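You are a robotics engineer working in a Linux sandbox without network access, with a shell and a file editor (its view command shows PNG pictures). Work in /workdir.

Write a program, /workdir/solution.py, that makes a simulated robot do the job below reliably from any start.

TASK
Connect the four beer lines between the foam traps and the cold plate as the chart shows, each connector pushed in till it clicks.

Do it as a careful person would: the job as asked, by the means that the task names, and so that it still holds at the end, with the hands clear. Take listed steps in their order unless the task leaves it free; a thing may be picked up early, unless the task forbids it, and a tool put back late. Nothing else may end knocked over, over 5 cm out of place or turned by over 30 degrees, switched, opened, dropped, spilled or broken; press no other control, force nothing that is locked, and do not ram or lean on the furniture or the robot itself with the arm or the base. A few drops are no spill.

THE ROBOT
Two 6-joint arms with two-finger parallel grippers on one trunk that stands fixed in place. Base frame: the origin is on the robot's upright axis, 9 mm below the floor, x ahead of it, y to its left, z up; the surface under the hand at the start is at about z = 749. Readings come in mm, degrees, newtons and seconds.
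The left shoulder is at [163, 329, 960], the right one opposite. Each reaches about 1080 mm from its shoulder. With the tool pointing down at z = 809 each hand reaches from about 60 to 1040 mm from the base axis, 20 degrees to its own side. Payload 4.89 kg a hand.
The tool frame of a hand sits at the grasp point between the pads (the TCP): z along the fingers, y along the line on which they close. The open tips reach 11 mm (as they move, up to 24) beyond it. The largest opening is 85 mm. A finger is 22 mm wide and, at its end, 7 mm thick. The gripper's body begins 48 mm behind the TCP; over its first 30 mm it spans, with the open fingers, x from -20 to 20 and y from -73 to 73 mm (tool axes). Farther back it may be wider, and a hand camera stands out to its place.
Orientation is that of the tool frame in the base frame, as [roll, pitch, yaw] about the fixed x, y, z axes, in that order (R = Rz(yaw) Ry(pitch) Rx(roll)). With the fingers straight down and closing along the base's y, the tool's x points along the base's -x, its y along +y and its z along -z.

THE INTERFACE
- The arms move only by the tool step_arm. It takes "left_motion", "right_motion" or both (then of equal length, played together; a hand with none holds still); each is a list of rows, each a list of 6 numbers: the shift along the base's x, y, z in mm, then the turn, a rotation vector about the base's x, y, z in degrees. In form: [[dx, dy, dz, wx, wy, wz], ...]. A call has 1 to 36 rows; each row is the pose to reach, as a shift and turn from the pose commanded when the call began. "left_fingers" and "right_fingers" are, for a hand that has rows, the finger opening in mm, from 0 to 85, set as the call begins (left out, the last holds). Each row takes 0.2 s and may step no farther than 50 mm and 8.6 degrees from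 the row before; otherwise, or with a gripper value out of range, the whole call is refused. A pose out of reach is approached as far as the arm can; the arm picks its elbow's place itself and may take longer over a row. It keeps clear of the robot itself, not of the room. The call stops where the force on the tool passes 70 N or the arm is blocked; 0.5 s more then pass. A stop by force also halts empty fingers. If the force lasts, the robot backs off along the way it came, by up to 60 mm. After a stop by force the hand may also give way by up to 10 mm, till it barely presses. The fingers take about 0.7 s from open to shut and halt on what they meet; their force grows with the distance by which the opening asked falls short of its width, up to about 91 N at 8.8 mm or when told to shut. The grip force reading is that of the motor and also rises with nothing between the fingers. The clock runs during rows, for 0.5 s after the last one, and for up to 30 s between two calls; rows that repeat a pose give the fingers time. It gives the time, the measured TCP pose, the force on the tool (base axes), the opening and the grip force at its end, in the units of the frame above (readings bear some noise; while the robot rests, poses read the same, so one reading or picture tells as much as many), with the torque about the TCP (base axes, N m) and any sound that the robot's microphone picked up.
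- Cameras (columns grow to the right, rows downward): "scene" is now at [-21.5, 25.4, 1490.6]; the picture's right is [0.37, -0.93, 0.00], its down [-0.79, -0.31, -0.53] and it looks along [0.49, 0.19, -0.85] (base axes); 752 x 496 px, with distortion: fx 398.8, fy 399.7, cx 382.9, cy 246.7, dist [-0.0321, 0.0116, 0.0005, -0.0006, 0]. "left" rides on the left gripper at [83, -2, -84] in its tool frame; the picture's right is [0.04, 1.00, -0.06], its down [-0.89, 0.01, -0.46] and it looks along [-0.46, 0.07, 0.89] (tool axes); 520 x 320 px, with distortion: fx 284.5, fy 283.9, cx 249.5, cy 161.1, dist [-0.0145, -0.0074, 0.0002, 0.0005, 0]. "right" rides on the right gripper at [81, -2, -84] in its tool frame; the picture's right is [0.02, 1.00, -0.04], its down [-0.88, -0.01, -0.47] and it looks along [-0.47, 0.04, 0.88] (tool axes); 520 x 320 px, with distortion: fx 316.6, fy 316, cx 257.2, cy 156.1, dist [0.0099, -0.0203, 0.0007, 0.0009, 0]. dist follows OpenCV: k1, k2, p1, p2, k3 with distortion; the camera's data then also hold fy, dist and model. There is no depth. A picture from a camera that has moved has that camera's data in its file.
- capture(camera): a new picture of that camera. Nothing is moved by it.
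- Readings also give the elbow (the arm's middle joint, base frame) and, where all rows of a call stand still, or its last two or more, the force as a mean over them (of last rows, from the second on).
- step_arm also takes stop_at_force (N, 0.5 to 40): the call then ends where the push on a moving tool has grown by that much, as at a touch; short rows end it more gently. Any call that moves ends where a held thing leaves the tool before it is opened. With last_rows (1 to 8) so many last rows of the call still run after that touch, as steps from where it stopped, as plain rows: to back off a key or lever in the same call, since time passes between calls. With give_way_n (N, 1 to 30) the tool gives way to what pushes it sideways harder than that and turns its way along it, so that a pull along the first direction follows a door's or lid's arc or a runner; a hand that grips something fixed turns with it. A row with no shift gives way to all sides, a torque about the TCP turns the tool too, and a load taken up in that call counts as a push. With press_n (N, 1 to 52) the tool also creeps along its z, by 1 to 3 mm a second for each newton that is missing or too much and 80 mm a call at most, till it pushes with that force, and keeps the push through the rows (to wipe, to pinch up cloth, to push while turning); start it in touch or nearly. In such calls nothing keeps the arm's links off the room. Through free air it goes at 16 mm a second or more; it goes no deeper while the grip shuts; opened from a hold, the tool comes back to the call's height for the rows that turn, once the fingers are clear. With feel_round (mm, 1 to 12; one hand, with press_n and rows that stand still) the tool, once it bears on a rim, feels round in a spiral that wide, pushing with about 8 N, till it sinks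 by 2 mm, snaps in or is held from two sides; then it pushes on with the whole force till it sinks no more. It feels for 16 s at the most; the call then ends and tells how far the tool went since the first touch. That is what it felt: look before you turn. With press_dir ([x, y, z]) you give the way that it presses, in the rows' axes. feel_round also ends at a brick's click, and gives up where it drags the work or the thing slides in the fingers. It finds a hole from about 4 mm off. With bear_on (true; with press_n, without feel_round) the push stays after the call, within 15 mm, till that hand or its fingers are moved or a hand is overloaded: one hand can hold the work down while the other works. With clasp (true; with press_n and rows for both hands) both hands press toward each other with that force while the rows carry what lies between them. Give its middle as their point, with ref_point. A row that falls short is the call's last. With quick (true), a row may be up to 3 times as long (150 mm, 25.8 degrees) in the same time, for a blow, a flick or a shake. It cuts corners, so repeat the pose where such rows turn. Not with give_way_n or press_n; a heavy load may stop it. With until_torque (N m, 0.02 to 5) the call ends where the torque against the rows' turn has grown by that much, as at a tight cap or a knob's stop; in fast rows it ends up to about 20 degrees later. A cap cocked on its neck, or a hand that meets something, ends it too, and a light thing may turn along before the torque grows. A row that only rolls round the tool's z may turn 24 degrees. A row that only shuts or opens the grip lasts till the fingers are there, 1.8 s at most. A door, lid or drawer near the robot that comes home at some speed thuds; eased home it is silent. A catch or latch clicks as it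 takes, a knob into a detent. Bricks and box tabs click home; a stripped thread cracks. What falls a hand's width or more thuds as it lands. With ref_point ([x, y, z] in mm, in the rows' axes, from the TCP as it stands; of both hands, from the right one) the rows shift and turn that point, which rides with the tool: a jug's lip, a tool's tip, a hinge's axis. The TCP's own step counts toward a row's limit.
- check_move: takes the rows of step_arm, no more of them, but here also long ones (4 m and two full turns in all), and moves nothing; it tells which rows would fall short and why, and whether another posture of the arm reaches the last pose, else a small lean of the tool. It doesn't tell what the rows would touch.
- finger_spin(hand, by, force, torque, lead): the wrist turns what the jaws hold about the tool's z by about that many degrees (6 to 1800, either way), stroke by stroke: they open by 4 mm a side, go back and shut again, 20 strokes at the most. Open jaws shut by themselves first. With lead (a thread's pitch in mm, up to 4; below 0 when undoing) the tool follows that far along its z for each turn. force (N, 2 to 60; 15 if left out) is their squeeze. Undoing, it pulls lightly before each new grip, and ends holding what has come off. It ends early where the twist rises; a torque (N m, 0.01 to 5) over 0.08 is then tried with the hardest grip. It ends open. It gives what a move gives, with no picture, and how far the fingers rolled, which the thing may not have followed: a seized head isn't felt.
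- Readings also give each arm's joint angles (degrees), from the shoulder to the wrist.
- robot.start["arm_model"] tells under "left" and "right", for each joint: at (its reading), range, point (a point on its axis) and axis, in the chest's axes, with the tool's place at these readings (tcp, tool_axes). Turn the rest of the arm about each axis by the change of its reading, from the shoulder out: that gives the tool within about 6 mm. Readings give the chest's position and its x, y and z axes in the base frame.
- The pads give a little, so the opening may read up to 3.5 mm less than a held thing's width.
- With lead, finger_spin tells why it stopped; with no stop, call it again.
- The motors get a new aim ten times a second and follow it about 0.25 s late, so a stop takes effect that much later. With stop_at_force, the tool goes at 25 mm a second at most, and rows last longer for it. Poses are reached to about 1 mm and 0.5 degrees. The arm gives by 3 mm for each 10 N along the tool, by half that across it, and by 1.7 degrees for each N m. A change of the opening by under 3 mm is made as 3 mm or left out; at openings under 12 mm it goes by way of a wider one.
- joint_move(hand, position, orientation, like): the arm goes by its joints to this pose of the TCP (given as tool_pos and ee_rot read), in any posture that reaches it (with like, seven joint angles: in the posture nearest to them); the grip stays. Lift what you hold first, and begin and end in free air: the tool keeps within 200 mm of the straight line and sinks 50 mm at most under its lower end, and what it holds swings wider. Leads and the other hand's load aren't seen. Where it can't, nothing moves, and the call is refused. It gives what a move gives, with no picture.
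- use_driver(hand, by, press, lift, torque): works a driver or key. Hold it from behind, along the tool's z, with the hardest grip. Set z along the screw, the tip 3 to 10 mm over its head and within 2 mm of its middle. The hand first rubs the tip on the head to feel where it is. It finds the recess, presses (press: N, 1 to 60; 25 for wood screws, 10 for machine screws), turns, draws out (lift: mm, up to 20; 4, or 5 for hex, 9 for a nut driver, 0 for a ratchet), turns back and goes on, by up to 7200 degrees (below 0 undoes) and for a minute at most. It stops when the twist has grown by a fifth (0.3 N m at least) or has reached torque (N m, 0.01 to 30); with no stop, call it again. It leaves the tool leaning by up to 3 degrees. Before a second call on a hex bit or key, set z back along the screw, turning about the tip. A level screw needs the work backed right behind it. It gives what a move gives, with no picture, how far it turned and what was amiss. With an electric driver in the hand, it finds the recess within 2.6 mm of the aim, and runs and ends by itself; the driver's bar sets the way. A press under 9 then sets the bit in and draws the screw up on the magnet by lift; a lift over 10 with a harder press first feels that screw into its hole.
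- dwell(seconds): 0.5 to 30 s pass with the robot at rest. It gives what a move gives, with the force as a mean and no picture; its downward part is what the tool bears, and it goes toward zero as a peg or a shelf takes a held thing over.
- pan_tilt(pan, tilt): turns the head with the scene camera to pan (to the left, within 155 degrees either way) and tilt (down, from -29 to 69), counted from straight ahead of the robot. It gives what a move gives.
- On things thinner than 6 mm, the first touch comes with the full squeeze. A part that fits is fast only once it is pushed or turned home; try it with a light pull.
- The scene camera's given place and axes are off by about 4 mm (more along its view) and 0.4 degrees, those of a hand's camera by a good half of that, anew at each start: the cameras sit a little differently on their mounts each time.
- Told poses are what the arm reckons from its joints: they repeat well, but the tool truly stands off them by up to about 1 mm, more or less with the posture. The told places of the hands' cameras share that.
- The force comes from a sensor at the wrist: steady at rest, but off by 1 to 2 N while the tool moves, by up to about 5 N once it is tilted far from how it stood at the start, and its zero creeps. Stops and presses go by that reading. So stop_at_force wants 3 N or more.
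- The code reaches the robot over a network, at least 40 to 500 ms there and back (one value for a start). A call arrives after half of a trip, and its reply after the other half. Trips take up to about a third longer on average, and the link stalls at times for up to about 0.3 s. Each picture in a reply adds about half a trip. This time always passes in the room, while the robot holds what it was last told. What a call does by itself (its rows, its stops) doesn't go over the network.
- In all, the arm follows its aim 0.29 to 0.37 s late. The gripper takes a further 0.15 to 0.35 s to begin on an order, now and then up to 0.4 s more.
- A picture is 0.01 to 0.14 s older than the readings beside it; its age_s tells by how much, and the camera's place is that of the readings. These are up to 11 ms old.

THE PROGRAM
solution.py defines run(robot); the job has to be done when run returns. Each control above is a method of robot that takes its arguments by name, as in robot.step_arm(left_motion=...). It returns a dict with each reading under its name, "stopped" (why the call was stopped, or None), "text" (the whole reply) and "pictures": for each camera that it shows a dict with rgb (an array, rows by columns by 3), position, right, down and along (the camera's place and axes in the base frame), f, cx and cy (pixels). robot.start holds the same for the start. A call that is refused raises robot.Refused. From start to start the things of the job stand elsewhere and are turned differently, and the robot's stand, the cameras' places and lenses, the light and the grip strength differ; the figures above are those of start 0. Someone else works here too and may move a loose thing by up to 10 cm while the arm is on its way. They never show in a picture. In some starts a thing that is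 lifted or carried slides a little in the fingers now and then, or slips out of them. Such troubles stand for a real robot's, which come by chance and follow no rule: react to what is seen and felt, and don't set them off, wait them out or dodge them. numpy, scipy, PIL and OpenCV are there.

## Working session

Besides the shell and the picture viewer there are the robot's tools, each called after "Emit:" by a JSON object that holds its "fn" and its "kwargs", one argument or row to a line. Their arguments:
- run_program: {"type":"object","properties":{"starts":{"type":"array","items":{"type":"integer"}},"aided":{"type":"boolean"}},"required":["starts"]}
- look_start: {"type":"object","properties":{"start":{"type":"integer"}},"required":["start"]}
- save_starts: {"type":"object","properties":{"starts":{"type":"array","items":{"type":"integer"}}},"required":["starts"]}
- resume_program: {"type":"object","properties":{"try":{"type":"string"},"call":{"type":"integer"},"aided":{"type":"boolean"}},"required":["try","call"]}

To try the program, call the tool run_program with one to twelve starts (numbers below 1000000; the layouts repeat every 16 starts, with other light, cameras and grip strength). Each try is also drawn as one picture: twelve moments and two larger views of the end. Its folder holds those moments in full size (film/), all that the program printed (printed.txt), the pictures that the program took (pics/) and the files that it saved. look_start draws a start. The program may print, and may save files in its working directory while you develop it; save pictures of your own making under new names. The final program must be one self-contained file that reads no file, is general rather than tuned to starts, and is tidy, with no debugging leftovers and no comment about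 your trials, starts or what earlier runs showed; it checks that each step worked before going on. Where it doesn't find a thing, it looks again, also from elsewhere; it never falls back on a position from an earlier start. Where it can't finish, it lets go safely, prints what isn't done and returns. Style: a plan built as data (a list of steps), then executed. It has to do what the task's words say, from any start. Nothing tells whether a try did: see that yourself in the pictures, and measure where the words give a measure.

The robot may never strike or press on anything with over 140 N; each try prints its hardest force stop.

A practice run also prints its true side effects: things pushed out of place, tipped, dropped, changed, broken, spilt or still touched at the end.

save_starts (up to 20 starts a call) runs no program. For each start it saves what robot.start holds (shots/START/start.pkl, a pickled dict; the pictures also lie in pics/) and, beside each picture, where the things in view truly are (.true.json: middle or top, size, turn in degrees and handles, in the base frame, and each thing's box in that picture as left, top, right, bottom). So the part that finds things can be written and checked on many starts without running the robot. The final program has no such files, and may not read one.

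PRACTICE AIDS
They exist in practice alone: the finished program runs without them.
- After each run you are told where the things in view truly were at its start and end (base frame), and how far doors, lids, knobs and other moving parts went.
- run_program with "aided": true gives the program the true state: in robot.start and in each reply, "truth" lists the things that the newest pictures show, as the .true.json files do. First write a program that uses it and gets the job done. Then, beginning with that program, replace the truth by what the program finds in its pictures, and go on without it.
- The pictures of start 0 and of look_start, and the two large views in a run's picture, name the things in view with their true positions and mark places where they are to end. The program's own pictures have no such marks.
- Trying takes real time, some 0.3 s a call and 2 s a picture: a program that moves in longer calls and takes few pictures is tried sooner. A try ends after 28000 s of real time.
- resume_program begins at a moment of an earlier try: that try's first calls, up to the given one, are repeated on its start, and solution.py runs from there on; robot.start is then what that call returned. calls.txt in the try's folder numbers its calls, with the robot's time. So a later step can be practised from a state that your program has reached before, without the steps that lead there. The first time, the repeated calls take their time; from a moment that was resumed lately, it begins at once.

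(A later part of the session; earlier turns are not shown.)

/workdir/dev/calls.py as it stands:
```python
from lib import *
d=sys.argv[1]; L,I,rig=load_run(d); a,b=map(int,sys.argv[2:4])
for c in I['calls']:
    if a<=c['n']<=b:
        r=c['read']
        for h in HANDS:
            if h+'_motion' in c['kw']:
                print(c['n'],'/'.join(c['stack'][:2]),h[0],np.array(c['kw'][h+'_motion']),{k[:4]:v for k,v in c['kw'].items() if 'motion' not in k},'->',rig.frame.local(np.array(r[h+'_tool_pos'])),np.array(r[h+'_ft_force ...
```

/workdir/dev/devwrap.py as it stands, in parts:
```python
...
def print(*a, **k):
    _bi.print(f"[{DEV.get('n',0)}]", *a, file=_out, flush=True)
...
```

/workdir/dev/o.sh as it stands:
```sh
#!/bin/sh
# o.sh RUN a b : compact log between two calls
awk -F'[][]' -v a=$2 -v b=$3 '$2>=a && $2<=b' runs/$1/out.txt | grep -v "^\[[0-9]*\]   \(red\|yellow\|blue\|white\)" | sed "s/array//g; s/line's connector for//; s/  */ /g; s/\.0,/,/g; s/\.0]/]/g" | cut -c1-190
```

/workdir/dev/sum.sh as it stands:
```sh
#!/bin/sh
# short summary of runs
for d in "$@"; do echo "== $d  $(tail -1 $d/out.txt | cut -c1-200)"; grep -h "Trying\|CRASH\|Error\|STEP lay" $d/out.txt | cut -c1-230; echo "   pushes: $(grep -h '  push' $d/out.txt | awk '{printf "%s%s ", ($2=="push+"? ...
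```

Emit:
{"fn": "run_program", "kwargs": {
  "starts": [15,26,9,8],
  "aided": true
}}

```text
start 15: the program ran to its end; ended at 1013 s after 644 calls; force stops 0; side effects: none; picture: runs/015_start15/film.png
truly, at the start (base frame, mm): red beer line middle [365.0, 208.0, 745.0]; red connector middle [430.0, 442.0, 749.0], turned 158.0 degrees; red connector middle [370.0, -28.0, 749.0], turned 18.0 degrees; yellow beer line middle [316.0, 226.0, 745.0]; yellow connector middle [327.0, 470.0, 749.0], turned 180.0 degrees; yellow connector middle [317.0, -19.0, 749.0], turned -3.0 degrees; blue beer line middle [487.0, 176.0, 747.0]; blue connector middle [491.0, 421.0, 749.0], turned 0.0 degrees; blue connector middle [495.0, -67.0, 749.0], turned -176.0 degrees; white beer line middle [466.0, 282.0, 750.0]; white connector middle [438.0, 527.0, 749.0], turned 9.0 degrees; white connector middle [500.0, 38.0, 749.0], turned -172.0 degrees; line chart middle [782.0, 172.0, 868.0], turned -73.0 degrees; tweed purse middle [668.0, -141.0, 753.0]; shortbread box middle [563.0, -200.0, 758.0], turned -88.0 degrees; whisky box middle [495.0, -221.0, 758.0], turned -87.0 degrees
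truly, at the end (base frame, mm): red beer line middle [396.0, 215.0, 762.0]; red connector middle [524.0, 386.0, 779.0], turned -96.0 degrees; red connector middle [397.0, -18.0, 751.0], turned 151.0 degrees; yellow beer line middle [402.0, 225.0, 772.0]; yellow connector middle [525.0, 339.0, 779.0], turned 97.0 degrees; yellow connector middle [523.0, 126.0, 779.0], turned 69.0 degrees; blue beer line middle [424.0, 129.0, 760.0]; blue connector middle [525.0, 291.0, 779.0], turned -90.0 degrees; blue connector middle [527.0, -16.0, 778.0], turned -85.0 degrees; white beer line middle [406.0, 137.0, 763.0]; white connector middle [525.0, 244.0, 779.0], turned -90.0 degrees; white connector middle [527.0, 32.0, 779.0], turned -90.0 degrees; line chart middle [782.0, 172.0, 868.0], turned -73.0 degrees; tweed purse middle [668.0, -141.0, 753.0]; whisky box middle [357.0, -174.0, 758.0], turned -93.0 degrees; shortbread box middle [563.0, -200.0, 758.0], turned -88.0 degrees

start 26: the program ran to its end; ended at 759 s after 595 calls; force stops 1, the hardest at 73 N; side effects: yellow line a on the floor; yellow line b on the floor; picture: runs/015_start26/film.png
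truly, at the start (base frame, mm): red beer line middle [457.0, 234.0, 739.0]; red connector middle [480.0, 475.0, 743.0], turned 0.0 degrees; red connector middle [420.0, -7.0, 743.0], turned -8.0 degrees; yellow beer line middle [297.0, 236.0, 721.0]; yellow connector middle [354.0, 464.0, 745.0], turned -38.0 degrees; yellow connector middle [312.0, -1.0, 743.0], turned -167.0 degrees; blue beer line middle [480.0, 249.0, 743.0]; blue connector middle [520.0, 489.0, 743.0], turned 19.0 degrees; blue connector middle [438.0, 8.0, 743.0], turned 175.0 degrees; white beer line middle [503.0, 204.0, 741.0]; white connector middle [461.0, 442.0, 744.0], turned 51.0 degrees; white connector middle [494.0, -41.0, 743.0], turned 172.0 degrees; shortbread box middle [555.0, -148.0, 755.0], turned -116.0 degrees; whisky box middle [463.0, -179.0, 753.0], turned -98.0 degrees; whisky box middle [397.0, -134.0, 753.0], turned -88.0 degrees; tweed purse middle [688.0, -170.0, 747.0]
truly, at the end (base frame, mm): red beer line middle [453.0, 249.0, 755.0]; red connector middle [575.0, 401.0, 775.0], turned -130.0 degrees; red connector middle [538.0, 94.0, 775.0], turned -84.0 degrees; yellow beer line middle [205.0, 439.0, 0.0]; yellow connector middle [114.0, 217.0, 5.0], turned -65.0 degrees; blue beer line middle [444.0, 160.0, 765.0]; blue connector middle [563.0, 302.0, 775.0], turned -96.0 degrees; blue connector middle [526.0, -5.0, 776.0], turned -98.0 degrees; white beer line middle [439.0, 193.0, 762.0]; white connector middle [557.0, 253.0, 775.0], turned 82.0 degrees; white connector middle [532.0, 44.0, 775.0], turned 84.0 degrees; whisky box middle [397.0, -134.0, 753.0], turned -88.0 degrees; whisky box middle [463.0, -179.0, 753.0], turned -98.0 degrees; shortbread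 box middle [555.0, -148.0, 755.0], turned -116.0 degrees; whisky box middle [318.0, -220.0, 753.0], turned -60.0 degrees; tweed purse middle [688.0, -170.0, 747.0]

start 9: the program ran to its end; ended at 718 s after 404 calls; force stops 0; side effects: none; picture: runs/015_start9/film.png
truly, at the start (base frame, mm): red beer line middle [760.0, 45.0, 753.0]; red connector middle [800.0, 286.0, 755.0], turned -8.0 degrees; red connector middle [739.0, -197.0, 755.0], turned 180.0 degrees; yellow beer line middle [718.0, 81.0, 751.0]; yellow connector middle [730.0, 321.0, 755.0], turned -1.0 degrees; yellow connector middle [648.0, -153.0, 755.0], turned 156.0 degrees; blue beer line middle [833.0, 28.0, 751.0]; blue connector middle [910.0, 261.0, 755.0], turned 159.0 degrees; blue connector middle [793.0, -210.0, 755.0], turned -173.0 degrees; white beer line middle [792.0, 79.0, 751.0]; white connector middle [870.0, 309.0, 755.0], turned 167.0 degrees; white connector middle [688.0, -143.0, 755.0], turned -33.0 degrees; whisky box middle [631.0, -348.0, 765.0], turned -103.0 degrees; whisky box middle [706.0, -309.0, 765.0], turned -97.0 degrees; whisky box middle [777.0, -336.0, 765.0], turned -98.0 degrees; shortbread box middle [862.0, -314.0, 765.0], turned -92.0 degrees
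truly, at the end (base frame, mm): red beer line middle [745.0, 139.0, 776.0]; red connector middle [904.0, 255.0, 785.0], turned -111.0 degrees; red connector middle [764.0, -40.0, 760.0], turned 89.0 degrees; yellow beer line middle [702.0, 91.0, 751.0]; yellow connector middle [729.0, 333.0, 755.0], turned -4.0 degrees; yellow connector middle [653.0, -150.0, 755.0], turned -17.0 degrees; blue beer line middle [739.0, 205.0, 754.0]; blue connector middle [750.0, 450.0, 755.0], turned 175.0 degrees; blue connector middle [738.0, -40.0, 756.0], turned 34.0 degrees; white beer line middle [781.0, 85.0, 751.0]; white connector middle [840.0, 318.0, 755.0], turned -7.0 degrees; white connector middle [680.0, -138.0, 755.0], turned 151.0 degrees; whisky box middle [706.0, -309.0, 765.0], turned -97.0 degrees; shortbread box middle [862.0, -314.0, 765.0], turned -92.0 degrees; whisky box middle [777.0, -336.0, 765.0], turned -98.0 degrees; line chart middle [1163.0, 45.0, 875.0], turned -83.0 degrees

start 8: the program ran to its end; ended at 662 s after 474 calls; force stops 0; side effects: none; picture: runs/015_start8/film.png
truly, at the start (base frame, mm): red beer line middle [424.0, 174.0, 736.0]; red connector middle [413.0, 418.0, 739.0], turned 0.0 degrees; red connector middle [426.0, -52.0, 742.0], turned 8.0 degrees; yellow beer line middle [323.0, 260.0, 735.0]; yellow connector middle [310.0, 503.0, 739.0], turned 171.0 degrees; yellow connector middle [395.0, 29.0, 739.0], turned 17.0 degrees; blue beer line middle [368.0, 179.0, 737.0]; blue connector middle [344.0, 415.0, 739.0], turned 18.0 degrees; blue connector middle [306.0, -55.0, 739.0], turned 151.0 degrees; white beer line middle [249.0, 174.0, 735.0]; white connector middle [236.0, -70.0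, 739.0], turned -6.0 degrees; line chart middle [686.0, 168.0, 873.0], turned -90.0 degrees; whisky box middle [399.0, -200.0, 749.0], turned -90.0 degrees; whisky box middle [329.0, -201.0, 749.0], turned -87.0 degrees
truly, at the end (base frame, mm): red beer line middle [322.0, 218.0, 744.0]; red connector middle [428.0, 389.0, 770.0], turned -91.0 degrees; red connector middle [346.0, 2.0, 741.0], turned 105.0 degrees; yellow beer line middle [304.0, 189.0, 735.0]; yellow connector middle [284.0, 426.0, 739.0], turned 170.0 degrees; yellow connector middle [429.0, -3.0, 739.0], turned 48.0 degrees; blue beer line middle [283.0, 137.0, 752.0]; blue connector middle [426.0, 291.0, 770.0], turned -98.0 degrees; blue connector middle [259.0, -89.0, 739.0], turned -176.0 degrees; white beer line middle [244.0, 177.0, 735.0]; white connector middle [256.0, 421.0, 739.0], turned 178.0 degrees; white connector middle [236.0, -67.0, 739.0], turned 1.0 degrees; whisky box middle [329.0, -201.0, 749.0], turned -87.0 degrees; whisky box middle [399.0, -200.0, 749.0], turned -90.0 degrees; whisky box middle [259.0, -203.0, 749.0], turned -89.0 degrees; line chart middle [686.0, 168.0, 873.0], turned -90.0 degrees
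truly, parts that move: brown carton left top flap turns from 90 (shut) to 0 (open) degrees: 0 at the start, 0 to 0 on the way, 0 at the end
```

```bash
cd /workdir && dev/sum.sh runs/015* | grep -v pushes | sed "s/line's connector for//g" | cut -c1-200 | uniq -f1; dev/o.sh 015_start9 0 330 | grep -E "push|steer|pull|behind|gap|held|Trying|jolt" | cut -c1-130 | head -90
```

```text
== runs/015_start15  [644] Stopped: could not connect the lines: there were too many tries. Not connected: the red  ALE, the red  socket 2, the yellow  socket 1.
[323] Trying again: could not push home the red  ALE: could not try it with a light pull: it comes out again
[348] Trying again: could not take the red  ALE: the fingers stand 19 mm apart, -0 mm above their place
[363] Trying again: could not take the red  ALE: it is not there
[374] STEP lay the red  ALE in the clear
[381] Trying again: could not lay the red  ALE in the clear: the line does not come along
[491] Trying again: could not push home the yellow  socket 1: could not make it click: no click is heard
[517] Trying again: could not take the yellow  socket 1: the fingers stand 19 mm apart, 0 mm above their place
[532] Trying again: could not take the yellow  socket 1: it is not there
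[571] STEP lay the yellow  socket 1 in the clear
[576] Trying again: could not lay the yellow  socket 1 in the clear: the line does not come along
[602] Trying again: could not take the yellow  socket 1: the fingers stand 4 mm apart, -0 mm above their place
[617] Trying again: could not take the yellow  socket 1: it is not there
[644] Trying again: could not take the yellow  socket 1: the fingers stand 11 mm apart, -0 mm above their place
== runs/015_start26  [595] Stopped: could not connect the lines: there were too many tries. Not connected: the yellow  PALE, the yellow  socket 1.
[69] STEP lay the blue  socket 4 in the clear
[129] Trying again: could not push home the blue  PORTER: could not make it click: no click is heard
[359] Trying again: could not take the yellow  socket 1: the fingers stand 21 mm apart, 11 mm above their place
[387] Trying again: could not take the blue  PORTER: the fingers stand 22 mm apart, 24 mm above their place
[410] Trying again: could not take the blue  PORTER: the fingers stand 19 mm apart, -0 mm above their place
[430] STEP lay the blue  PORTER in the clear
[554] STEP lay the yellow  PALE in the clear
== runs/015_start8  [474] Stopped: could not connect the lines: there were too many tries. Not connected: the red  ALE, the red  socket 2, the yellow  PALE, the
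[71] STEP lay the red  socket 2 in the clear
[89] STEP lay the red  ALE in the clear
[107] Trying again: could not take the red  ALE: the fingers stand 22 mm apart, 6 mm above their place
[167] Trying again: could not push home the blue  PORTER: could not make it click: no click is heard
[194] STEP lay the yellow  PALE in the clear
[212] STEP lay the blue  PORTER in the clear
[215] Trying again: could not lay the blue  PORTER in the clear: the line does not come along
[232] STEP lay the blue  PORTER in the clear
[237] Trying again: could not lay the blue  PORTER in the clear: the line does not come along
[258] STEP lay the blue  socket 4 in the clear
[289] Trying again: could not take the blue  PORTER: the fingers stand 4 mm apart, 0 mm above their place
[304] Trying again: could not take the blue  PORTER: it is not there
[378] Trying again: could not push home the red  ALE: could not make it click: no click is heard
[420] Trying again: could not take the blue  PORTER: the fingers stand 35 mm apart, 7 mm above their place
[435] Trying again: could not take the red  ALE: it is not there
[459] Trying again: could not take the red  ALE: the fingers stand 35 mm apart, 7 mm above their place
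[474] Trying again: could not take the red  ALE: it is not there
== runs/015_start9  [404] Stopped: could not connect the lines: there were too many tries. Not connected: the red  ALE, the red  socket 2, the yellow  PALE, the
[69] STEP lay the blue  PORTER in the clear
[157] Trying again: could not push home the red  ALE: could not try it with a light pull: it comes out again
[180] STEP lay the red  ALE in the clear
[184] Trying again: could not lay the red  ALE in the clear: the line does not come along
[202] STEP lay the red  ALE in the clear
[205] Trying again: could not lay the red  ALE in the clear: the line does not come along
[221] STEP lay the red  ALE in the clear
[224] Trying again: could not lay the red  ALE in the clear: the red  ALE has slipped; the fingers are 2 mm apart
[240] STEP lay the red  ALE in the clear
[242] Trying again: could not lay the red  ALE in the clear: the line does not come along
[260] STEP lay the red  socket 2 in the clear
[278] STEP lay the red  ALE in the clear
[279] Trying again: could not lay the red  ALE in the clear: the line does not come along
[302] Trying again: could not take the red  ALE: the fingers stand 21 mm apart, 11 mm above their place
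[314] STEP lay the red  ALE in the clear
[316] Trying again: could not lay the red  ALE in the clear: the line does not come along
[333] STEP lay the red  socket 2 in the clear
[352] STEP lay the red  ALE in the clear
[358] Trying again: could not lay the red  ALE in the clear: the red  ALE has slipped; the fingers are 4 mm apart
[375] Trying again: could not take the red  ALE: it is not there
[404] Trying again: could not take the red  ALE: the fingers stand 3 mm apart, 0 mm above their place
[123] STEP push home the red ALE
[125] held [880.5 257.8 786.3] [([882, 258, 786], 90), ([825, -45, 831], 90)] [0. 0. 0.4]
[131] push+ 12 2.7 [-15.8 3.3 2. ] []
[131] push 0 -8 2.7
[136] push+ 12 6.6 [-4.2 2.7 1.3] []
[136] push 0 0 6.6
[137] push+ 16 8.3 [-11. 2.8 2.3] []
[137] behind
[138] push+ 0 8.1 [-0.7 1. 0.1] []
[144] gap 10.0 [0. 0.5 1. ] -23.6
[147] push+ 20 -15.8 [-19.8 2.8 1.4] []
[148] push+ 32 -15.3 [-34. 7.4 4.1] []
[149] push+ 42 -15.2 [-40.7 7.5 4.5] []
[150] push+ 50 -14.7 [-46.7 7.5 5.8] []
[151] push+ 56 -14.3 [-56.4 10. 5.9] []
[152] push+ 60 -14.1 [-59.7 9.6 5.9] []
[153] push+ 0 -16.8 [ 0.4 -0.4 0.5] ['snap']
[154] STEP try it with a light pull
[155] push+ 0 -16.8 [0.5 0.2 0.5] ['snap']
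[156] pull -23.5 [0.1 0.5 0.3] ['snap'] False
[157] Trying again: could not push home the red ALE: could not try it with a light pull: it comes out again
[181] jolt 6 [([ 6.4, -0.2, -2.6])]
[182] jolt 5 [([ 3.5, 1. , -4.2])]
[183] jolt 4 [([ 3.6, 0.8, -6.3])]
[184] jolt 3 [([ 4.6, 1.6, -8.4])]
[184] Trying again: could not lay the red ALE in the clear: the line does not come along
[185] jolt 4 [([ 0.3, 0.7, -5. ])]
[186] jolt 3 [([ 2.6, 0.5, -9. ])]
[203] jolt 6 [([ 2.8, -0.7, -2.7])]
[204] jolt 5 [([ 1.2, -0.1, -5.8])]
[205] jolt 2 [([ 2.8, 0.5, -10. ])]
[205] Trying again: could not lay the red ALE in the clear: the line does not come along
[222] jolt 6 [([ 6.1, -1.8, -2.7])]
[223] jolt 4 [([ 0.4, -0.5, -6.2])]
[224] Trying again: could not lay the red ALE in the clear: the red line's connector for ALE has slipped; the fingers are 2 mm apa
[241] jolt 4 [([ 0.9, 0. , -4.9])]
[242] jolt 3 [([ 3.2, -0.2, -11.2])]
[242] Trying again: could not lay the red ALE in the clear: the line does not come along
[279] jolt 6 [([ 7.4, -1.4, -5.8])]
[279] Trying again: could not lay the red ALE in the clear: the line does not come along
[280] jolt 6 [([ 1.4, -0.4, -2.4])]
[281] jolt 5 [([ 2.5, -0.7, -6.6])]
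[282] jolt 4 [([-1.2, -1.5, -5.1])]
[283] jolt 3 [([-0.3, -1.1, -7.3])]
[284] jolt 2 [([-0.7, -1.5, -9. ])]
[302] Trying again: could not take the red ALE: the fingers stand 21 mm apart, 11 mm above their place
[315] jolt 6 [([ 4. , -0.8, -3.7])]
[316] jolt 3 [([ 2. , 2.3, -12.3])]
[316] Trying again: could not lay the red ALE in the clear: the line does not come along
```

```bash
cd /workdir && python3 dev/calls.py runs/015_start9 136 158 | cut -c1-200; for r in 15 26 8; do dev/o.sh 015_start$r 0 2000 | grep -E "push[ +]|steer|pull |behind|gap|held" | grep -v STEP | awk '{ if ($2=="held") printf "\n%s held(%s %s %s %s)", $1,$5,$8,$9,$13; else if ($2=="push+") printf " %s:%s(%d,%d,%d)%s", $3,$4, substr($5=="["?$6:$5, $5=="["?1:2), $5=="["?$7:$6, $5=="["?$8:$7, ($0~/snap/?"S":""); else if ($2=="push") printf " <%s,%s>", $3,$4; else printf " %s %s", $2, $3 }' | sed 's/ 12:\([-0-9.]*\)([^)]*) </ \1</g'; done
```

```text
136 shift/press l [ 4.  -0.5  0.   0.   0.   0. ] {} -> [-25.2 199.3  57. ] [-4.2  2.7  1.3] 15.2  
137 shift/press l [ 3.8 -0.3  0.1  0.   0.   0. ] {} -> [-23.5 199.2  57.2] [-11.    2.8   2.3] 15.2  
138 shift/press l [-3.7  0.7  0.3  0.   0.   0. ] {} -> [-23.7 199.2  57. ] [-0.7  1.   0.1] 15.2  
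139 set_fingers/push_from_behind l [0. 0. 0. 0. 0. 0.] {'left': 21.0} -> [-23.7 199.2  57. ] [0.  0.8 0.6] 21.2  
140 push_from_behind/click l [-31.2   4.1   0.6   0.2   0.1  -0.4] {} -> [-54.9 198.9  57.8] [ 0.3  0.1 -0.1] 21.2  
141 settle/push_from_behind l [-0.5  0.  -0.1  0.   0.2  0.1] {} -> [-56.1 198.1  57.7] [0.7 0.2 0.2] 21.2  
142 settle/push_from_behind l [ 0.6  0.5 -0.   0.   0.2  0.1] {} -> [-55.4 199.8  57.8] [0.2 0.  0.6] 21.2  
143 settle/push_from_behind l [-0.2 -0.7 -0.1  0.  -0.2  0.1] {} -> [-55.2 198.2  57.7] [-0.2  0.   0.5] 21.2  
144 set_fingers/push_from_behind l [0. 0. 0. 0. 0. 0.] {'left': 9.5} -> [-55.5 198.4  57.5] [0.  0.5 1. ] 10.0  
146 shift/push_from_behind l [15.8 -2.4  0.   0.   0.   0. ] {'stop': 10} -> [-48.5 198.3  56.7] [-0.5  0.6  0.4] 10.4  stopped in row 8 (left hand): 
147 shift/press l [ 6.4 -0.9  0.   0.   0.   0. ] {} -> [-47.6 198.2  57.1] [-19.8   2.8   1.4] 10.4  
148 shift/press l [ 4.  -0.6  0.2  0.   0.   0. ] {} -> [-47.1 198.1  57.4] [-34.    7.4   4.1] 10.4  
149 shift/press l [ 2.4 -0.1  0.5  0.   0.   0. ] {} -> [-47.  198.2  57.4] [-40.7   7.5   4.5] 10.4  
150 shift/press l [ 2.9 -0.3  0.5  0.   0.   0. ] {} -> [-46.5 198.3  57.7] [-46.7   7.5   5.8] 10.4  
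151 shift/press l [ 2.9 -0.4  0.6  0.   0.   0. ] {} -> [-46.1 198.3  57.8] [-56.4  10.    5.9] 10.4  
152 shift/press l [0.9 0.  0.7 0.  0.  0. ] {} -> [-46.  198.5  57.9] [-59.7   9.6   5.9] 10.4  
153 shift/press l [-19.9   3.1   0.7   0.    0.    0. ] {} -> [-48.6 199.4  61.7] [ 0.4 -0.4  0.5] 5.2 snap stopped in row 9 (left hand): 
154 set_fingers/push_from_behind l [0. 0. 0. 0. 0. 0.] {'left': 4.0} -> [-48.6 199.4  61.6] [0.5 0.2 0.5] 4.0  
155 shift/press l [0.2 0.  0.1 0.  0.  0. ] {} -> [-48.6 199.4  61.6] [0.5 0.2 0.5] 4.0  
156 shift/pull l [-6.9  1.   0.   0.   0.   0. ] {'stop': 5} -> [-55.4 199.8  61.6] [0.1 0.5 0.3] 4.0  
157 withdraw/plug l [ 0.2  0.4 -0.2 -0.1  0.1 -0. ] {} -> [-55.3 199.7  61.5] [0.2 0.2 0.4] 4.0  
158 set_fingers/rise l [0. 0. 0. 0. 0. 0.] {'left': 29.6} -> [-55.3 199.7  61.5] [0.1 0.4 0.7] 30.0  

[81] held(778.3] 779], 90), 93)]) 5.6<0,-8> 3.4<0,0> 16:6.4(-7,0,0) 16:7.3(-12,0,0) 16:7.8(-14,0,3) behind  0:7.7(-1,-1,-2) gap 8.8 20:-16.4(-15,0,0) 32:-15.2(-29,1,0) 42:-15.0(-41,0,2) 50:-14.7(-47,0,2) 56:-14.4(-55,0,3) 60:-14.2(-59,0,4) 0:-12.7(0,0,0)S 0:-12.9(0,0,0)S pull -12.9
[117] held(777.8] 779], 90), 93)]) 3.3<0,-8> 0.2<0,0> 4.0<-2,0> steer [ steer [ steer [ 16:6.9(-8,3,-6) 16:7.8(-12,2,-4) behind  0:7.7(-1,2,-5) gap 8.8 20:-15.4(-18,0,3) 32:-15.0(-27,-1,3) 42:-14.5(-42,-2,6) 50:-14.1(-48,-1,6) 56:-8.8(-40,1,6)S 0:-10.1(-4,1,0)S 0:-10.7(-6,0,9)S pull -11.0
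[189] held(779.1] 780], 90), 92)]) 2.5<0,-8> 3.4<0,0> 16:6.6(-7,1,0) 16:7.7(-11,0,0) behind  0:7.5(0,0,-3) gap 8.8 20:-14.5(-15,0,0) 32:-13.5(-27,1,2) 42:-13.1(-40,0,5) 50:-12.9(-51,1,7) 56:-12.8(-53,0,5) 60:-12.5(-59,0,7) 0:-11.3(1,0,0)S 0:-11.6(0,0,1)S pull -12.5
[225] held(778.8] 779], 90), 93)]) 3.2<0,-8> 0.1<0,0> 3.0<-2,0> steer [ steer [ steer [ 16:6.7(-5,5,-2) 16:7.8(-12,3,-1) behind  0:7.8(-2,4,-3) gap 9.2 20:-15.4(-18,0,3) 32:-15.1(-28,1,5) 42:-14.5(-38,0,5) 50:-14.2(-51,0,6) 56:-8.8(-41,-1,6)S 0:-10.3(-3,1,0)S 0:-10.9(0,0,3)S pull -13.2
[293] held(778.5] 779], 90), 90)]) 2.9<0,-8> 4.5<0,0> 16:6.9(-8,1,1) 16:7.7(-13,0,1) behind  0:7.6(0,0,-3) gap 8.8 20:-15.9(-17,0,0) 32:-15.5(-30,1,5) 42:-15.2(-40,0,4) 50:-14.9(-49,0,6) 56:-14.8(-55,1,7) 60:-14.6(-60,2,6) 0:-13.9(2,-1,1)S 0:-14.3(0,0,3)S pull -20.7 Trying again:
[415] held(778.7] 779], 90), 94)]) 3.1<0,-8> 4.3<0,0> 16:6.8(-9,0,0) 16:7.6(-13,0,1) behind  0:7.4(0,0,-2) gap 9.2 20:-15.4(-15,0,0) 32:-15.0(-30,1,2) 42:-14.5(-41,0,5) 50:-14.3(-48,0,6) 56:-13.9(-55,0,5) 60:-13.7(-59,2,6) 0:-12.0(0,0,0)S 0:-13.0(0,0,2)S pull -13.7
[452] held(777.7] 779], 91), 94)]) 4.8<0,-8> 0.2<0,0> 3.5<-2,0> steer [ steer [ steer [ 16:6.9(-7,1,-8) 16:7.8(-13,-2,-5) behind  0:7.7(-2,1,-6) gap 10.0 20:-17.7(-17,-1,3) 32:-17.4(-29,-2,4) 42:-17.2(-40,-4,4) 50:-17.0(-47,-2,5) 56:-16.3(-53,-2,4) 60:-15.8(-57,-2,4) 0:-16.6(-6,1,-2) Trying again:
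[102] held(776.3] 776], 90), 90)]) 0.8<0,-8> 4.2<0,0> 16:7.8(-5,0,0) behind  0:7.7(0,0,-3) gap 9.5 20:-16.7(-19,1,6) 32:-16.3(-29,4,6) 42:-16.0(-40,5,6) 50:-15.7(-49,6,8) 56:-15.6(-55,7,6) 60:-15.5(-58,7,6) 0:-15.7(-3,-1,-1) Trying again:
[171] held(776. 404, 775], 820],) 1.7<0,-8> 4.5<0,0> 16:7.6(-6,2,0) behind  0:7.6(-1,0,0) gap 9.2 20:-17.3(-20,3,2) 32:-17.0(-29,5,2) 42:-16.6(-41,6,5) 50:-16.5(-47,7,6) 56:-16.1(-55,8,6) 60:-10.3(-41,6,4)S 0:-11.3(-3,-1,-2)S 0:-12.1(-2,0,4)S pull -15.6
[208] held(775.7] 775], 92), 90)]) 1.4<0,-8> 4.5<0,0> 16:7.4(-6,0,1) 16:8.3(-12,0,2) behind  0:8.2(-2,1,0) gap 9.2 20:-16.2(-15,1,0) 32:-15.5(-26,2,1) 42:-15.0(-40,2,3) 50:-10.8(-39,1,5)S 0:-11.7(-5,1,-1)S 0:-11.8(-1,0,0)S pull -11.9
[268] held(775.1] 775], 90), 90)]) 1.4<0,-8> 4.1<0,0> 16:7.4(-5,0,2) 16:8.7(-11,2,3) behind  0:8.5(-1,0,0) gap 9.2 20:-15.6(-16,4,0) 32:-15.2(-30,4,4) 42:-14.8(-38,5,6) 50:-14.5(-47,6,6) 56:-10.1(-46,6,9)S 0:-11.4(-3,0,-2)S 0:-11.5(-2,0,0)S pull -11.8
[304] held(776.6] 776], 89), 91)]) 3.2<0,-8> 4.4<0,0> 16:7.3(-8,-1,2) 16:8.2(-12,0,0) behind  0:8.1(-2,1,-2) gap 9.2 20:-17.7(-15,0,0) 32:-17.2(-29,3,2) 42:-17.0(-41,1,3) 50:-16.8(-47,5,4) 56:-11.9(-42,3,6)S 0:-13.0(-4,2,-1)S 0:-13.1(0,0,0)S pull -13.2
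[463] held(775.8] 776], 84), 90)]) 4.1<0,-8> 3.7<0,0> steer [ 16:6.6(-6,0,2) 16:6.9(-15,1,2) steer [0. steer [0. steer [0. 16:7.1(-18,0,-2) steer [ steer [ steer [ 16:9.8(-11,-1,2) behind  0:9.6(-2,-1,0) gap 9.2 20:-18.5(-17,1,2) 32:-18.2(-31,5,4) 42:-18.0(-40,5,6) 50:-12.8(-33,5,5)S 0:-13.5(-3,0,0)S 0:-13.9(0,0,0)S pull -14.0
[508] held(775.3] 775], 90), 90)]) 2.2<0,-8> 4.6<0,0> 16:7.3(-7,0,0) 16:8.6(-13,0,2) behind  0:8.5(0,0,-3) gap 9.2 20:-16.3(-16,1,0) 32:-15.7(-31,4,3) 42:-15.4(-40,4,4) 50:-10.7(-37,0,6)S 0:-11.6(-4,1,-1)S 0:-11.9(0,0,0)S pull -12.3
[134] held(770.2] 771], 90), 90)]) 2.0<0,-8> 3.7<0,0> 16:5.7(-9,0,0) 16:7.2(-9,0,2) 16:7.4(-14,-1,1) steer [ steer [ steer [-0. 16:7.9(-16,-1,-6) behind  0:7.7(-3,0,-11) gap 8.8 20:-16.3(-18,0,0) 32:-15.0(-27,1,0) 42:-14.7(-38,-1,2) 50:-14.6(-48,0,4) 56:-14.4(-55,0,5) 60:-14.2(-58,0,3) 0:-14.6(-7,0,-1) Trying again:
[347] held(770.2] 771], 90), 81)]) 2.6<0,-8> 4.2<0,0> 16:6.8(-6,-1,0) 16:8.1(-13,-1,3) behind  0:8.1(-1,-1,-2) gap 9.2 20:-16.8(-17,0,0) 32:-15.2(-25,-1,1) 42:-15.0(-42,2,4) 50:-14.8(-46,1,3) 56:-14.5(-54,0,5) 60:-14.3(-61,0,7) 0:-13.9(0,-2,-2) Trying again:
```

```bash
cd /workdir && cat dev/calls.py | head -30 && cat > dev/t_moment.py <<'EOF'
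import sys,pickle,numpy as np
sys.path.insert(0,'/workdir/dev')
np.set_printoptions(precision=2,suppress=True,linewidth=200)
def ahead(h): return np.array([np.cos(np.radians(h)),np.sin(np.radians(h)),0])
for run in sys.argv[1:]:
    I=pickle.load(open(run+'/info.pkl','rb')); print('==',run)
    line=''; lastn=-9
    for c in I['calls']:
        if 'press' not in c['stack'] or 'touch' in c['stack']: continue
        h='left' if 'left_motion' in c['kw'] else 'right'; r=c['read']
        mid,hd,p=I['rows'][h]; A=np.array([ahead(hd),ahead(hd+90),[0,0,1]])
        socks=mid+np.outer([1.5,.5,-.5,-1.5],A[1])*p
        t=np.array(r[h+'_tool_pos']); s=socks[np.linalg.norm(socks-t,axis=1).argmin()]+6*A[0]
        F=np.array(r[h+'_ft_force']); M=np.array(r[h+'_wrist_torque'])+np.cross((t-s)/1000,F)
        F=A@F; M=A@M
        if c['n']>lastn+14: print(line); line=f"{c['n']} {h[0]}"
        lastn=c['n']
        if -F[0]>15 or r.get('heard'): line+=f" | {-F[0]:.0f} y{F[1]:.0f} z{F[2]:.0f} M{M[1]*100:.0f},{M[2]*100:.0f}{'S' if r.get('heard') else ''}"
    print(line)
EOF
python3 dev/t_moment.py runs/015_start{15,26,8,9} runs/014_start{26,8,9} | cut -c1-230
```

```text
from lib import *
d=sys.argv[1]; L,I,rig=load_run(d); a,b=map(int,sys.argv[2:4])
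for c in I['calls']:
    if a<=c['n']<=b:
        r=c['read']
        for h in HANDS:
            if h+'_motion' in c['kw']:
                print(c['n'],'/'.join(c['stack'][:2]),h[0],np.array(c['kw'][h+'_motion']),{k[:4]:v for k,v in c['kw'].items() if 'motion' not in k},'->',rig.frame.local(np.array(r[h+'_tool_pos'])),np.array(r[h+'_ft_force']),r[h+'_finger_gap'],r.get('heard') or '',(r['stopped'] or '')[:int(sys.argv[4]) if len(sys.argv)>4 else 30])
== runs/015_start15

92 l | 16 y0 z-0 M26,-2 | 29 y1 z-0 M29,-4 | 42 y0 z3 M36,4 | 47 y0 z2 M34,1 | 55 y-0 z4 M46,6 | 59 y1 z4 M47,-0 | -1 y-1 z0 M5,5S
140 r | 18 y-0 z4 M12,4 | 27 y-1 z3 M10,8 | 42 y-3 z6 M24,20 | 49 y-1 z7 M30,25 | 40 y1 z6 M22,18S
201 l | 16 y-0 z1 M10,1 | 27 y2 z2 M19,-3 | 41 y-0 z6 M37,5 | 51 y1 z8 M39,2 | 53 y1 z6 M33,3 | 59 y1 z7 M41,3 | -1 y-1 z0 M15,3S
247 r | 19 y-0 z3 M15,10 | 29 y1 z5 M22,10 | 39 y-0 z5 M29,18 | 52 y-0 z7 M32,27 | 41 y-1 z7 M19,28S
304 l | 17 y0 z0 M2,-0 | 30 y1 z5 M30,0 | 40 y1 z4 M23,4 | 49 y1 z7 M31,7 | 55 y2 z7 M43,5 | 61 y2 z6 M34,2 | -2 y-2 z2 M29,7S
427 l | 15 y0 z0 M16,2 | 30 y2 z2 M22,-2 | 41 y1 z5 M40,2 | 48 y1 z6 M38,-0 | 55 y1 z6 M38,0 | 59 y3 z6 M42,-6 | -0 y-0 z1 M13,4S
474 r | 17 y-2 z3 M18,5 | 29 y-3 z5 M27,14 | 40 y-4 z4 M25,18 | 48 y-2 z6 M34,9 | 54 y-3 z4 M25,10 | 58 y-2 z5 M17,7
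== runs/015_start26

113 l | 20 y-1 z6 M18,-5 | 30 y1 z6 M21,-19 | 40 y0 z6 M20,-18 | 50 y1 z8 M27,-26 | 56 y1 z7 M20,-33 | 59 y0 z7 M19,-33
185 l | 21 y1 z3 M4,-3 | 30 y2 z3 M13,-9 | 42 y1 z6 M22,-3 | 48 y2 z7 M33,-4 | 57 y2 z6 M34,-4 | 42 y1 z4 M8,-19S
222 r | 15 y-0 z-0 M-5,-7 | 26 y-0 z1 M10,-9 | 41 y-3 z4 M17,-1 | 39 y-3 z6 M21,2S
280 l | 17 y2 z0 M12,-10 | 31 y1 z4 M26,-7 | 39 y1 z7 M36,-5 | 48 y1 z6 M38,-6 | 47 y1 z9 M42,-3S
318 r | 30 y-1 z3 M25,-5 | 42 y-3 z4 M35,5 | 48 y-1 z5 M39,-6 | 43 y-2 z6 M26,-0S
478 l | 16 y-0 z2 M-16,-1 | 18 y-1 z-2 M-27,2 | 17 y-0 z3 M14,4 | 32 y1 z4 M30,-3 | 41 y1 z6 M30,0 | 34 y1 z5 M23,-8S
522 r | 16 y-1 z0 M-2,-2 | 31 y0 z3 M18,-10 | 40 y-1 z4 M22,-6 | 37 y-4 z6 M27,11S
== runs/015_start8

145 l | 16 y-1 z-6 M-1,2 | 18 y0 z-1 M-3,1 | 27 y2 z-0 M10,-3 | 39 y-1 z2 M24,8 | 49 y0 z5 M34,4 | 55 y0 z5 M40,4 | 58 y2 z4 M33,-1
361 l | 17 y0 z0 M15,1 | 26 y-1 z1 M18,4 | 43 y4 z5 M30,-7 | 46 y2 z3 M21,1 | 55 y1 z6 M32,4 | 61 y2 z7 M42,1
== runs/015_start9

137 l | 20 y-0 z1 M2,-8 | 35 y2 z4 M20,-23 | 41 y1 z4 M18,-21 | 47 y0 z6 M25,-22 | 57 y2 z6 M33,-27 | 60 y1 z6 M29,-22 | -0 y-0 z0 M14,4S
== runs/014_start26

290 l | 20 y2 z4 M-3,-6 | 31 y1 z2 M-16,-5S
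307 r | 20 y-4 z5 M8,0S
== runs/014_start8

126 l | 29 y3 z3 M-10,-3 | 32 y0 z3 M7,3 | 42 y2 z8 M8,1S
144 r | 28 y-3 z3 M-4,1 | 30 y-0 z3 M-2,0 | 43 y-1 z6 M-38,-0S
314 l | 29 y-0 z6 M-1,-1 | 32 y1 z6 M18,-0 | 36 y1 z6 M16,-1S
407 r | 27 y0 z2 M5,7 | 38 y-0 z4 M14,-1 | 46 y-2 z6 M16,-1 | 53 y-0 z6 M17,-3 | 55 y-2 z5 M18,-0 | 24 y2 z-0 M56,-1 | 30 y-0 z9 M78,-6 | 39 y-3 z9 M55,-0 | 48 y-2 z7 M38,4 | 54 y-2 z8 M36,1 | 54 y1 z5 M38,-5 | 23 y5 z-1 M78,-5 | 
479 r | 26 y0 z5 M1,-0 | 23 y0 z3 M-3,-3S
519 l | 29 y2 z8 M1,0 | 31 y0 z5 M2,1 | 41 y2 z5 M-6,-4S
537 r | 24 y-0 z2 M6,1 | 29 y-2 z2 M11,2S
597 l | 29 y-2 z9 M-32,4 | 39 y-0 z9 M-32,0 | 48 y1 z9 M-24,-1 | 53 y1 z8 M-26,-3 | 53 y1 z5 M-35,-4 | 23 y-1 z-5 M-3,2 | 27 y-1 z10 M3,-2 | 33 y-1 z8 M-9,-2 | 45 y1 z8 M-16,-5 | 47 y1 z5 M-26,-4S
623 r | 29 y-1 z5 M-4,1 | 30 y-0 z4 M8,-3 | 41 y-2 z4 M-25,-6S
== runs/014_start9

274 l | 23 y1 z1 M0,0 | 25 y1 z-4 M-0,1 | 22 y0 z-7 M-5,-2 | 54 y2 z-1 M28,-7 | 57 y2 z-0 M31,-7 | 44 y4 z8 M17,17 | 47 y2 z8 M18,19 | 56 y3 z8 M14,23 | 52 y2 z6 M20,22 | 20 y-2 z-1 M8,7
```

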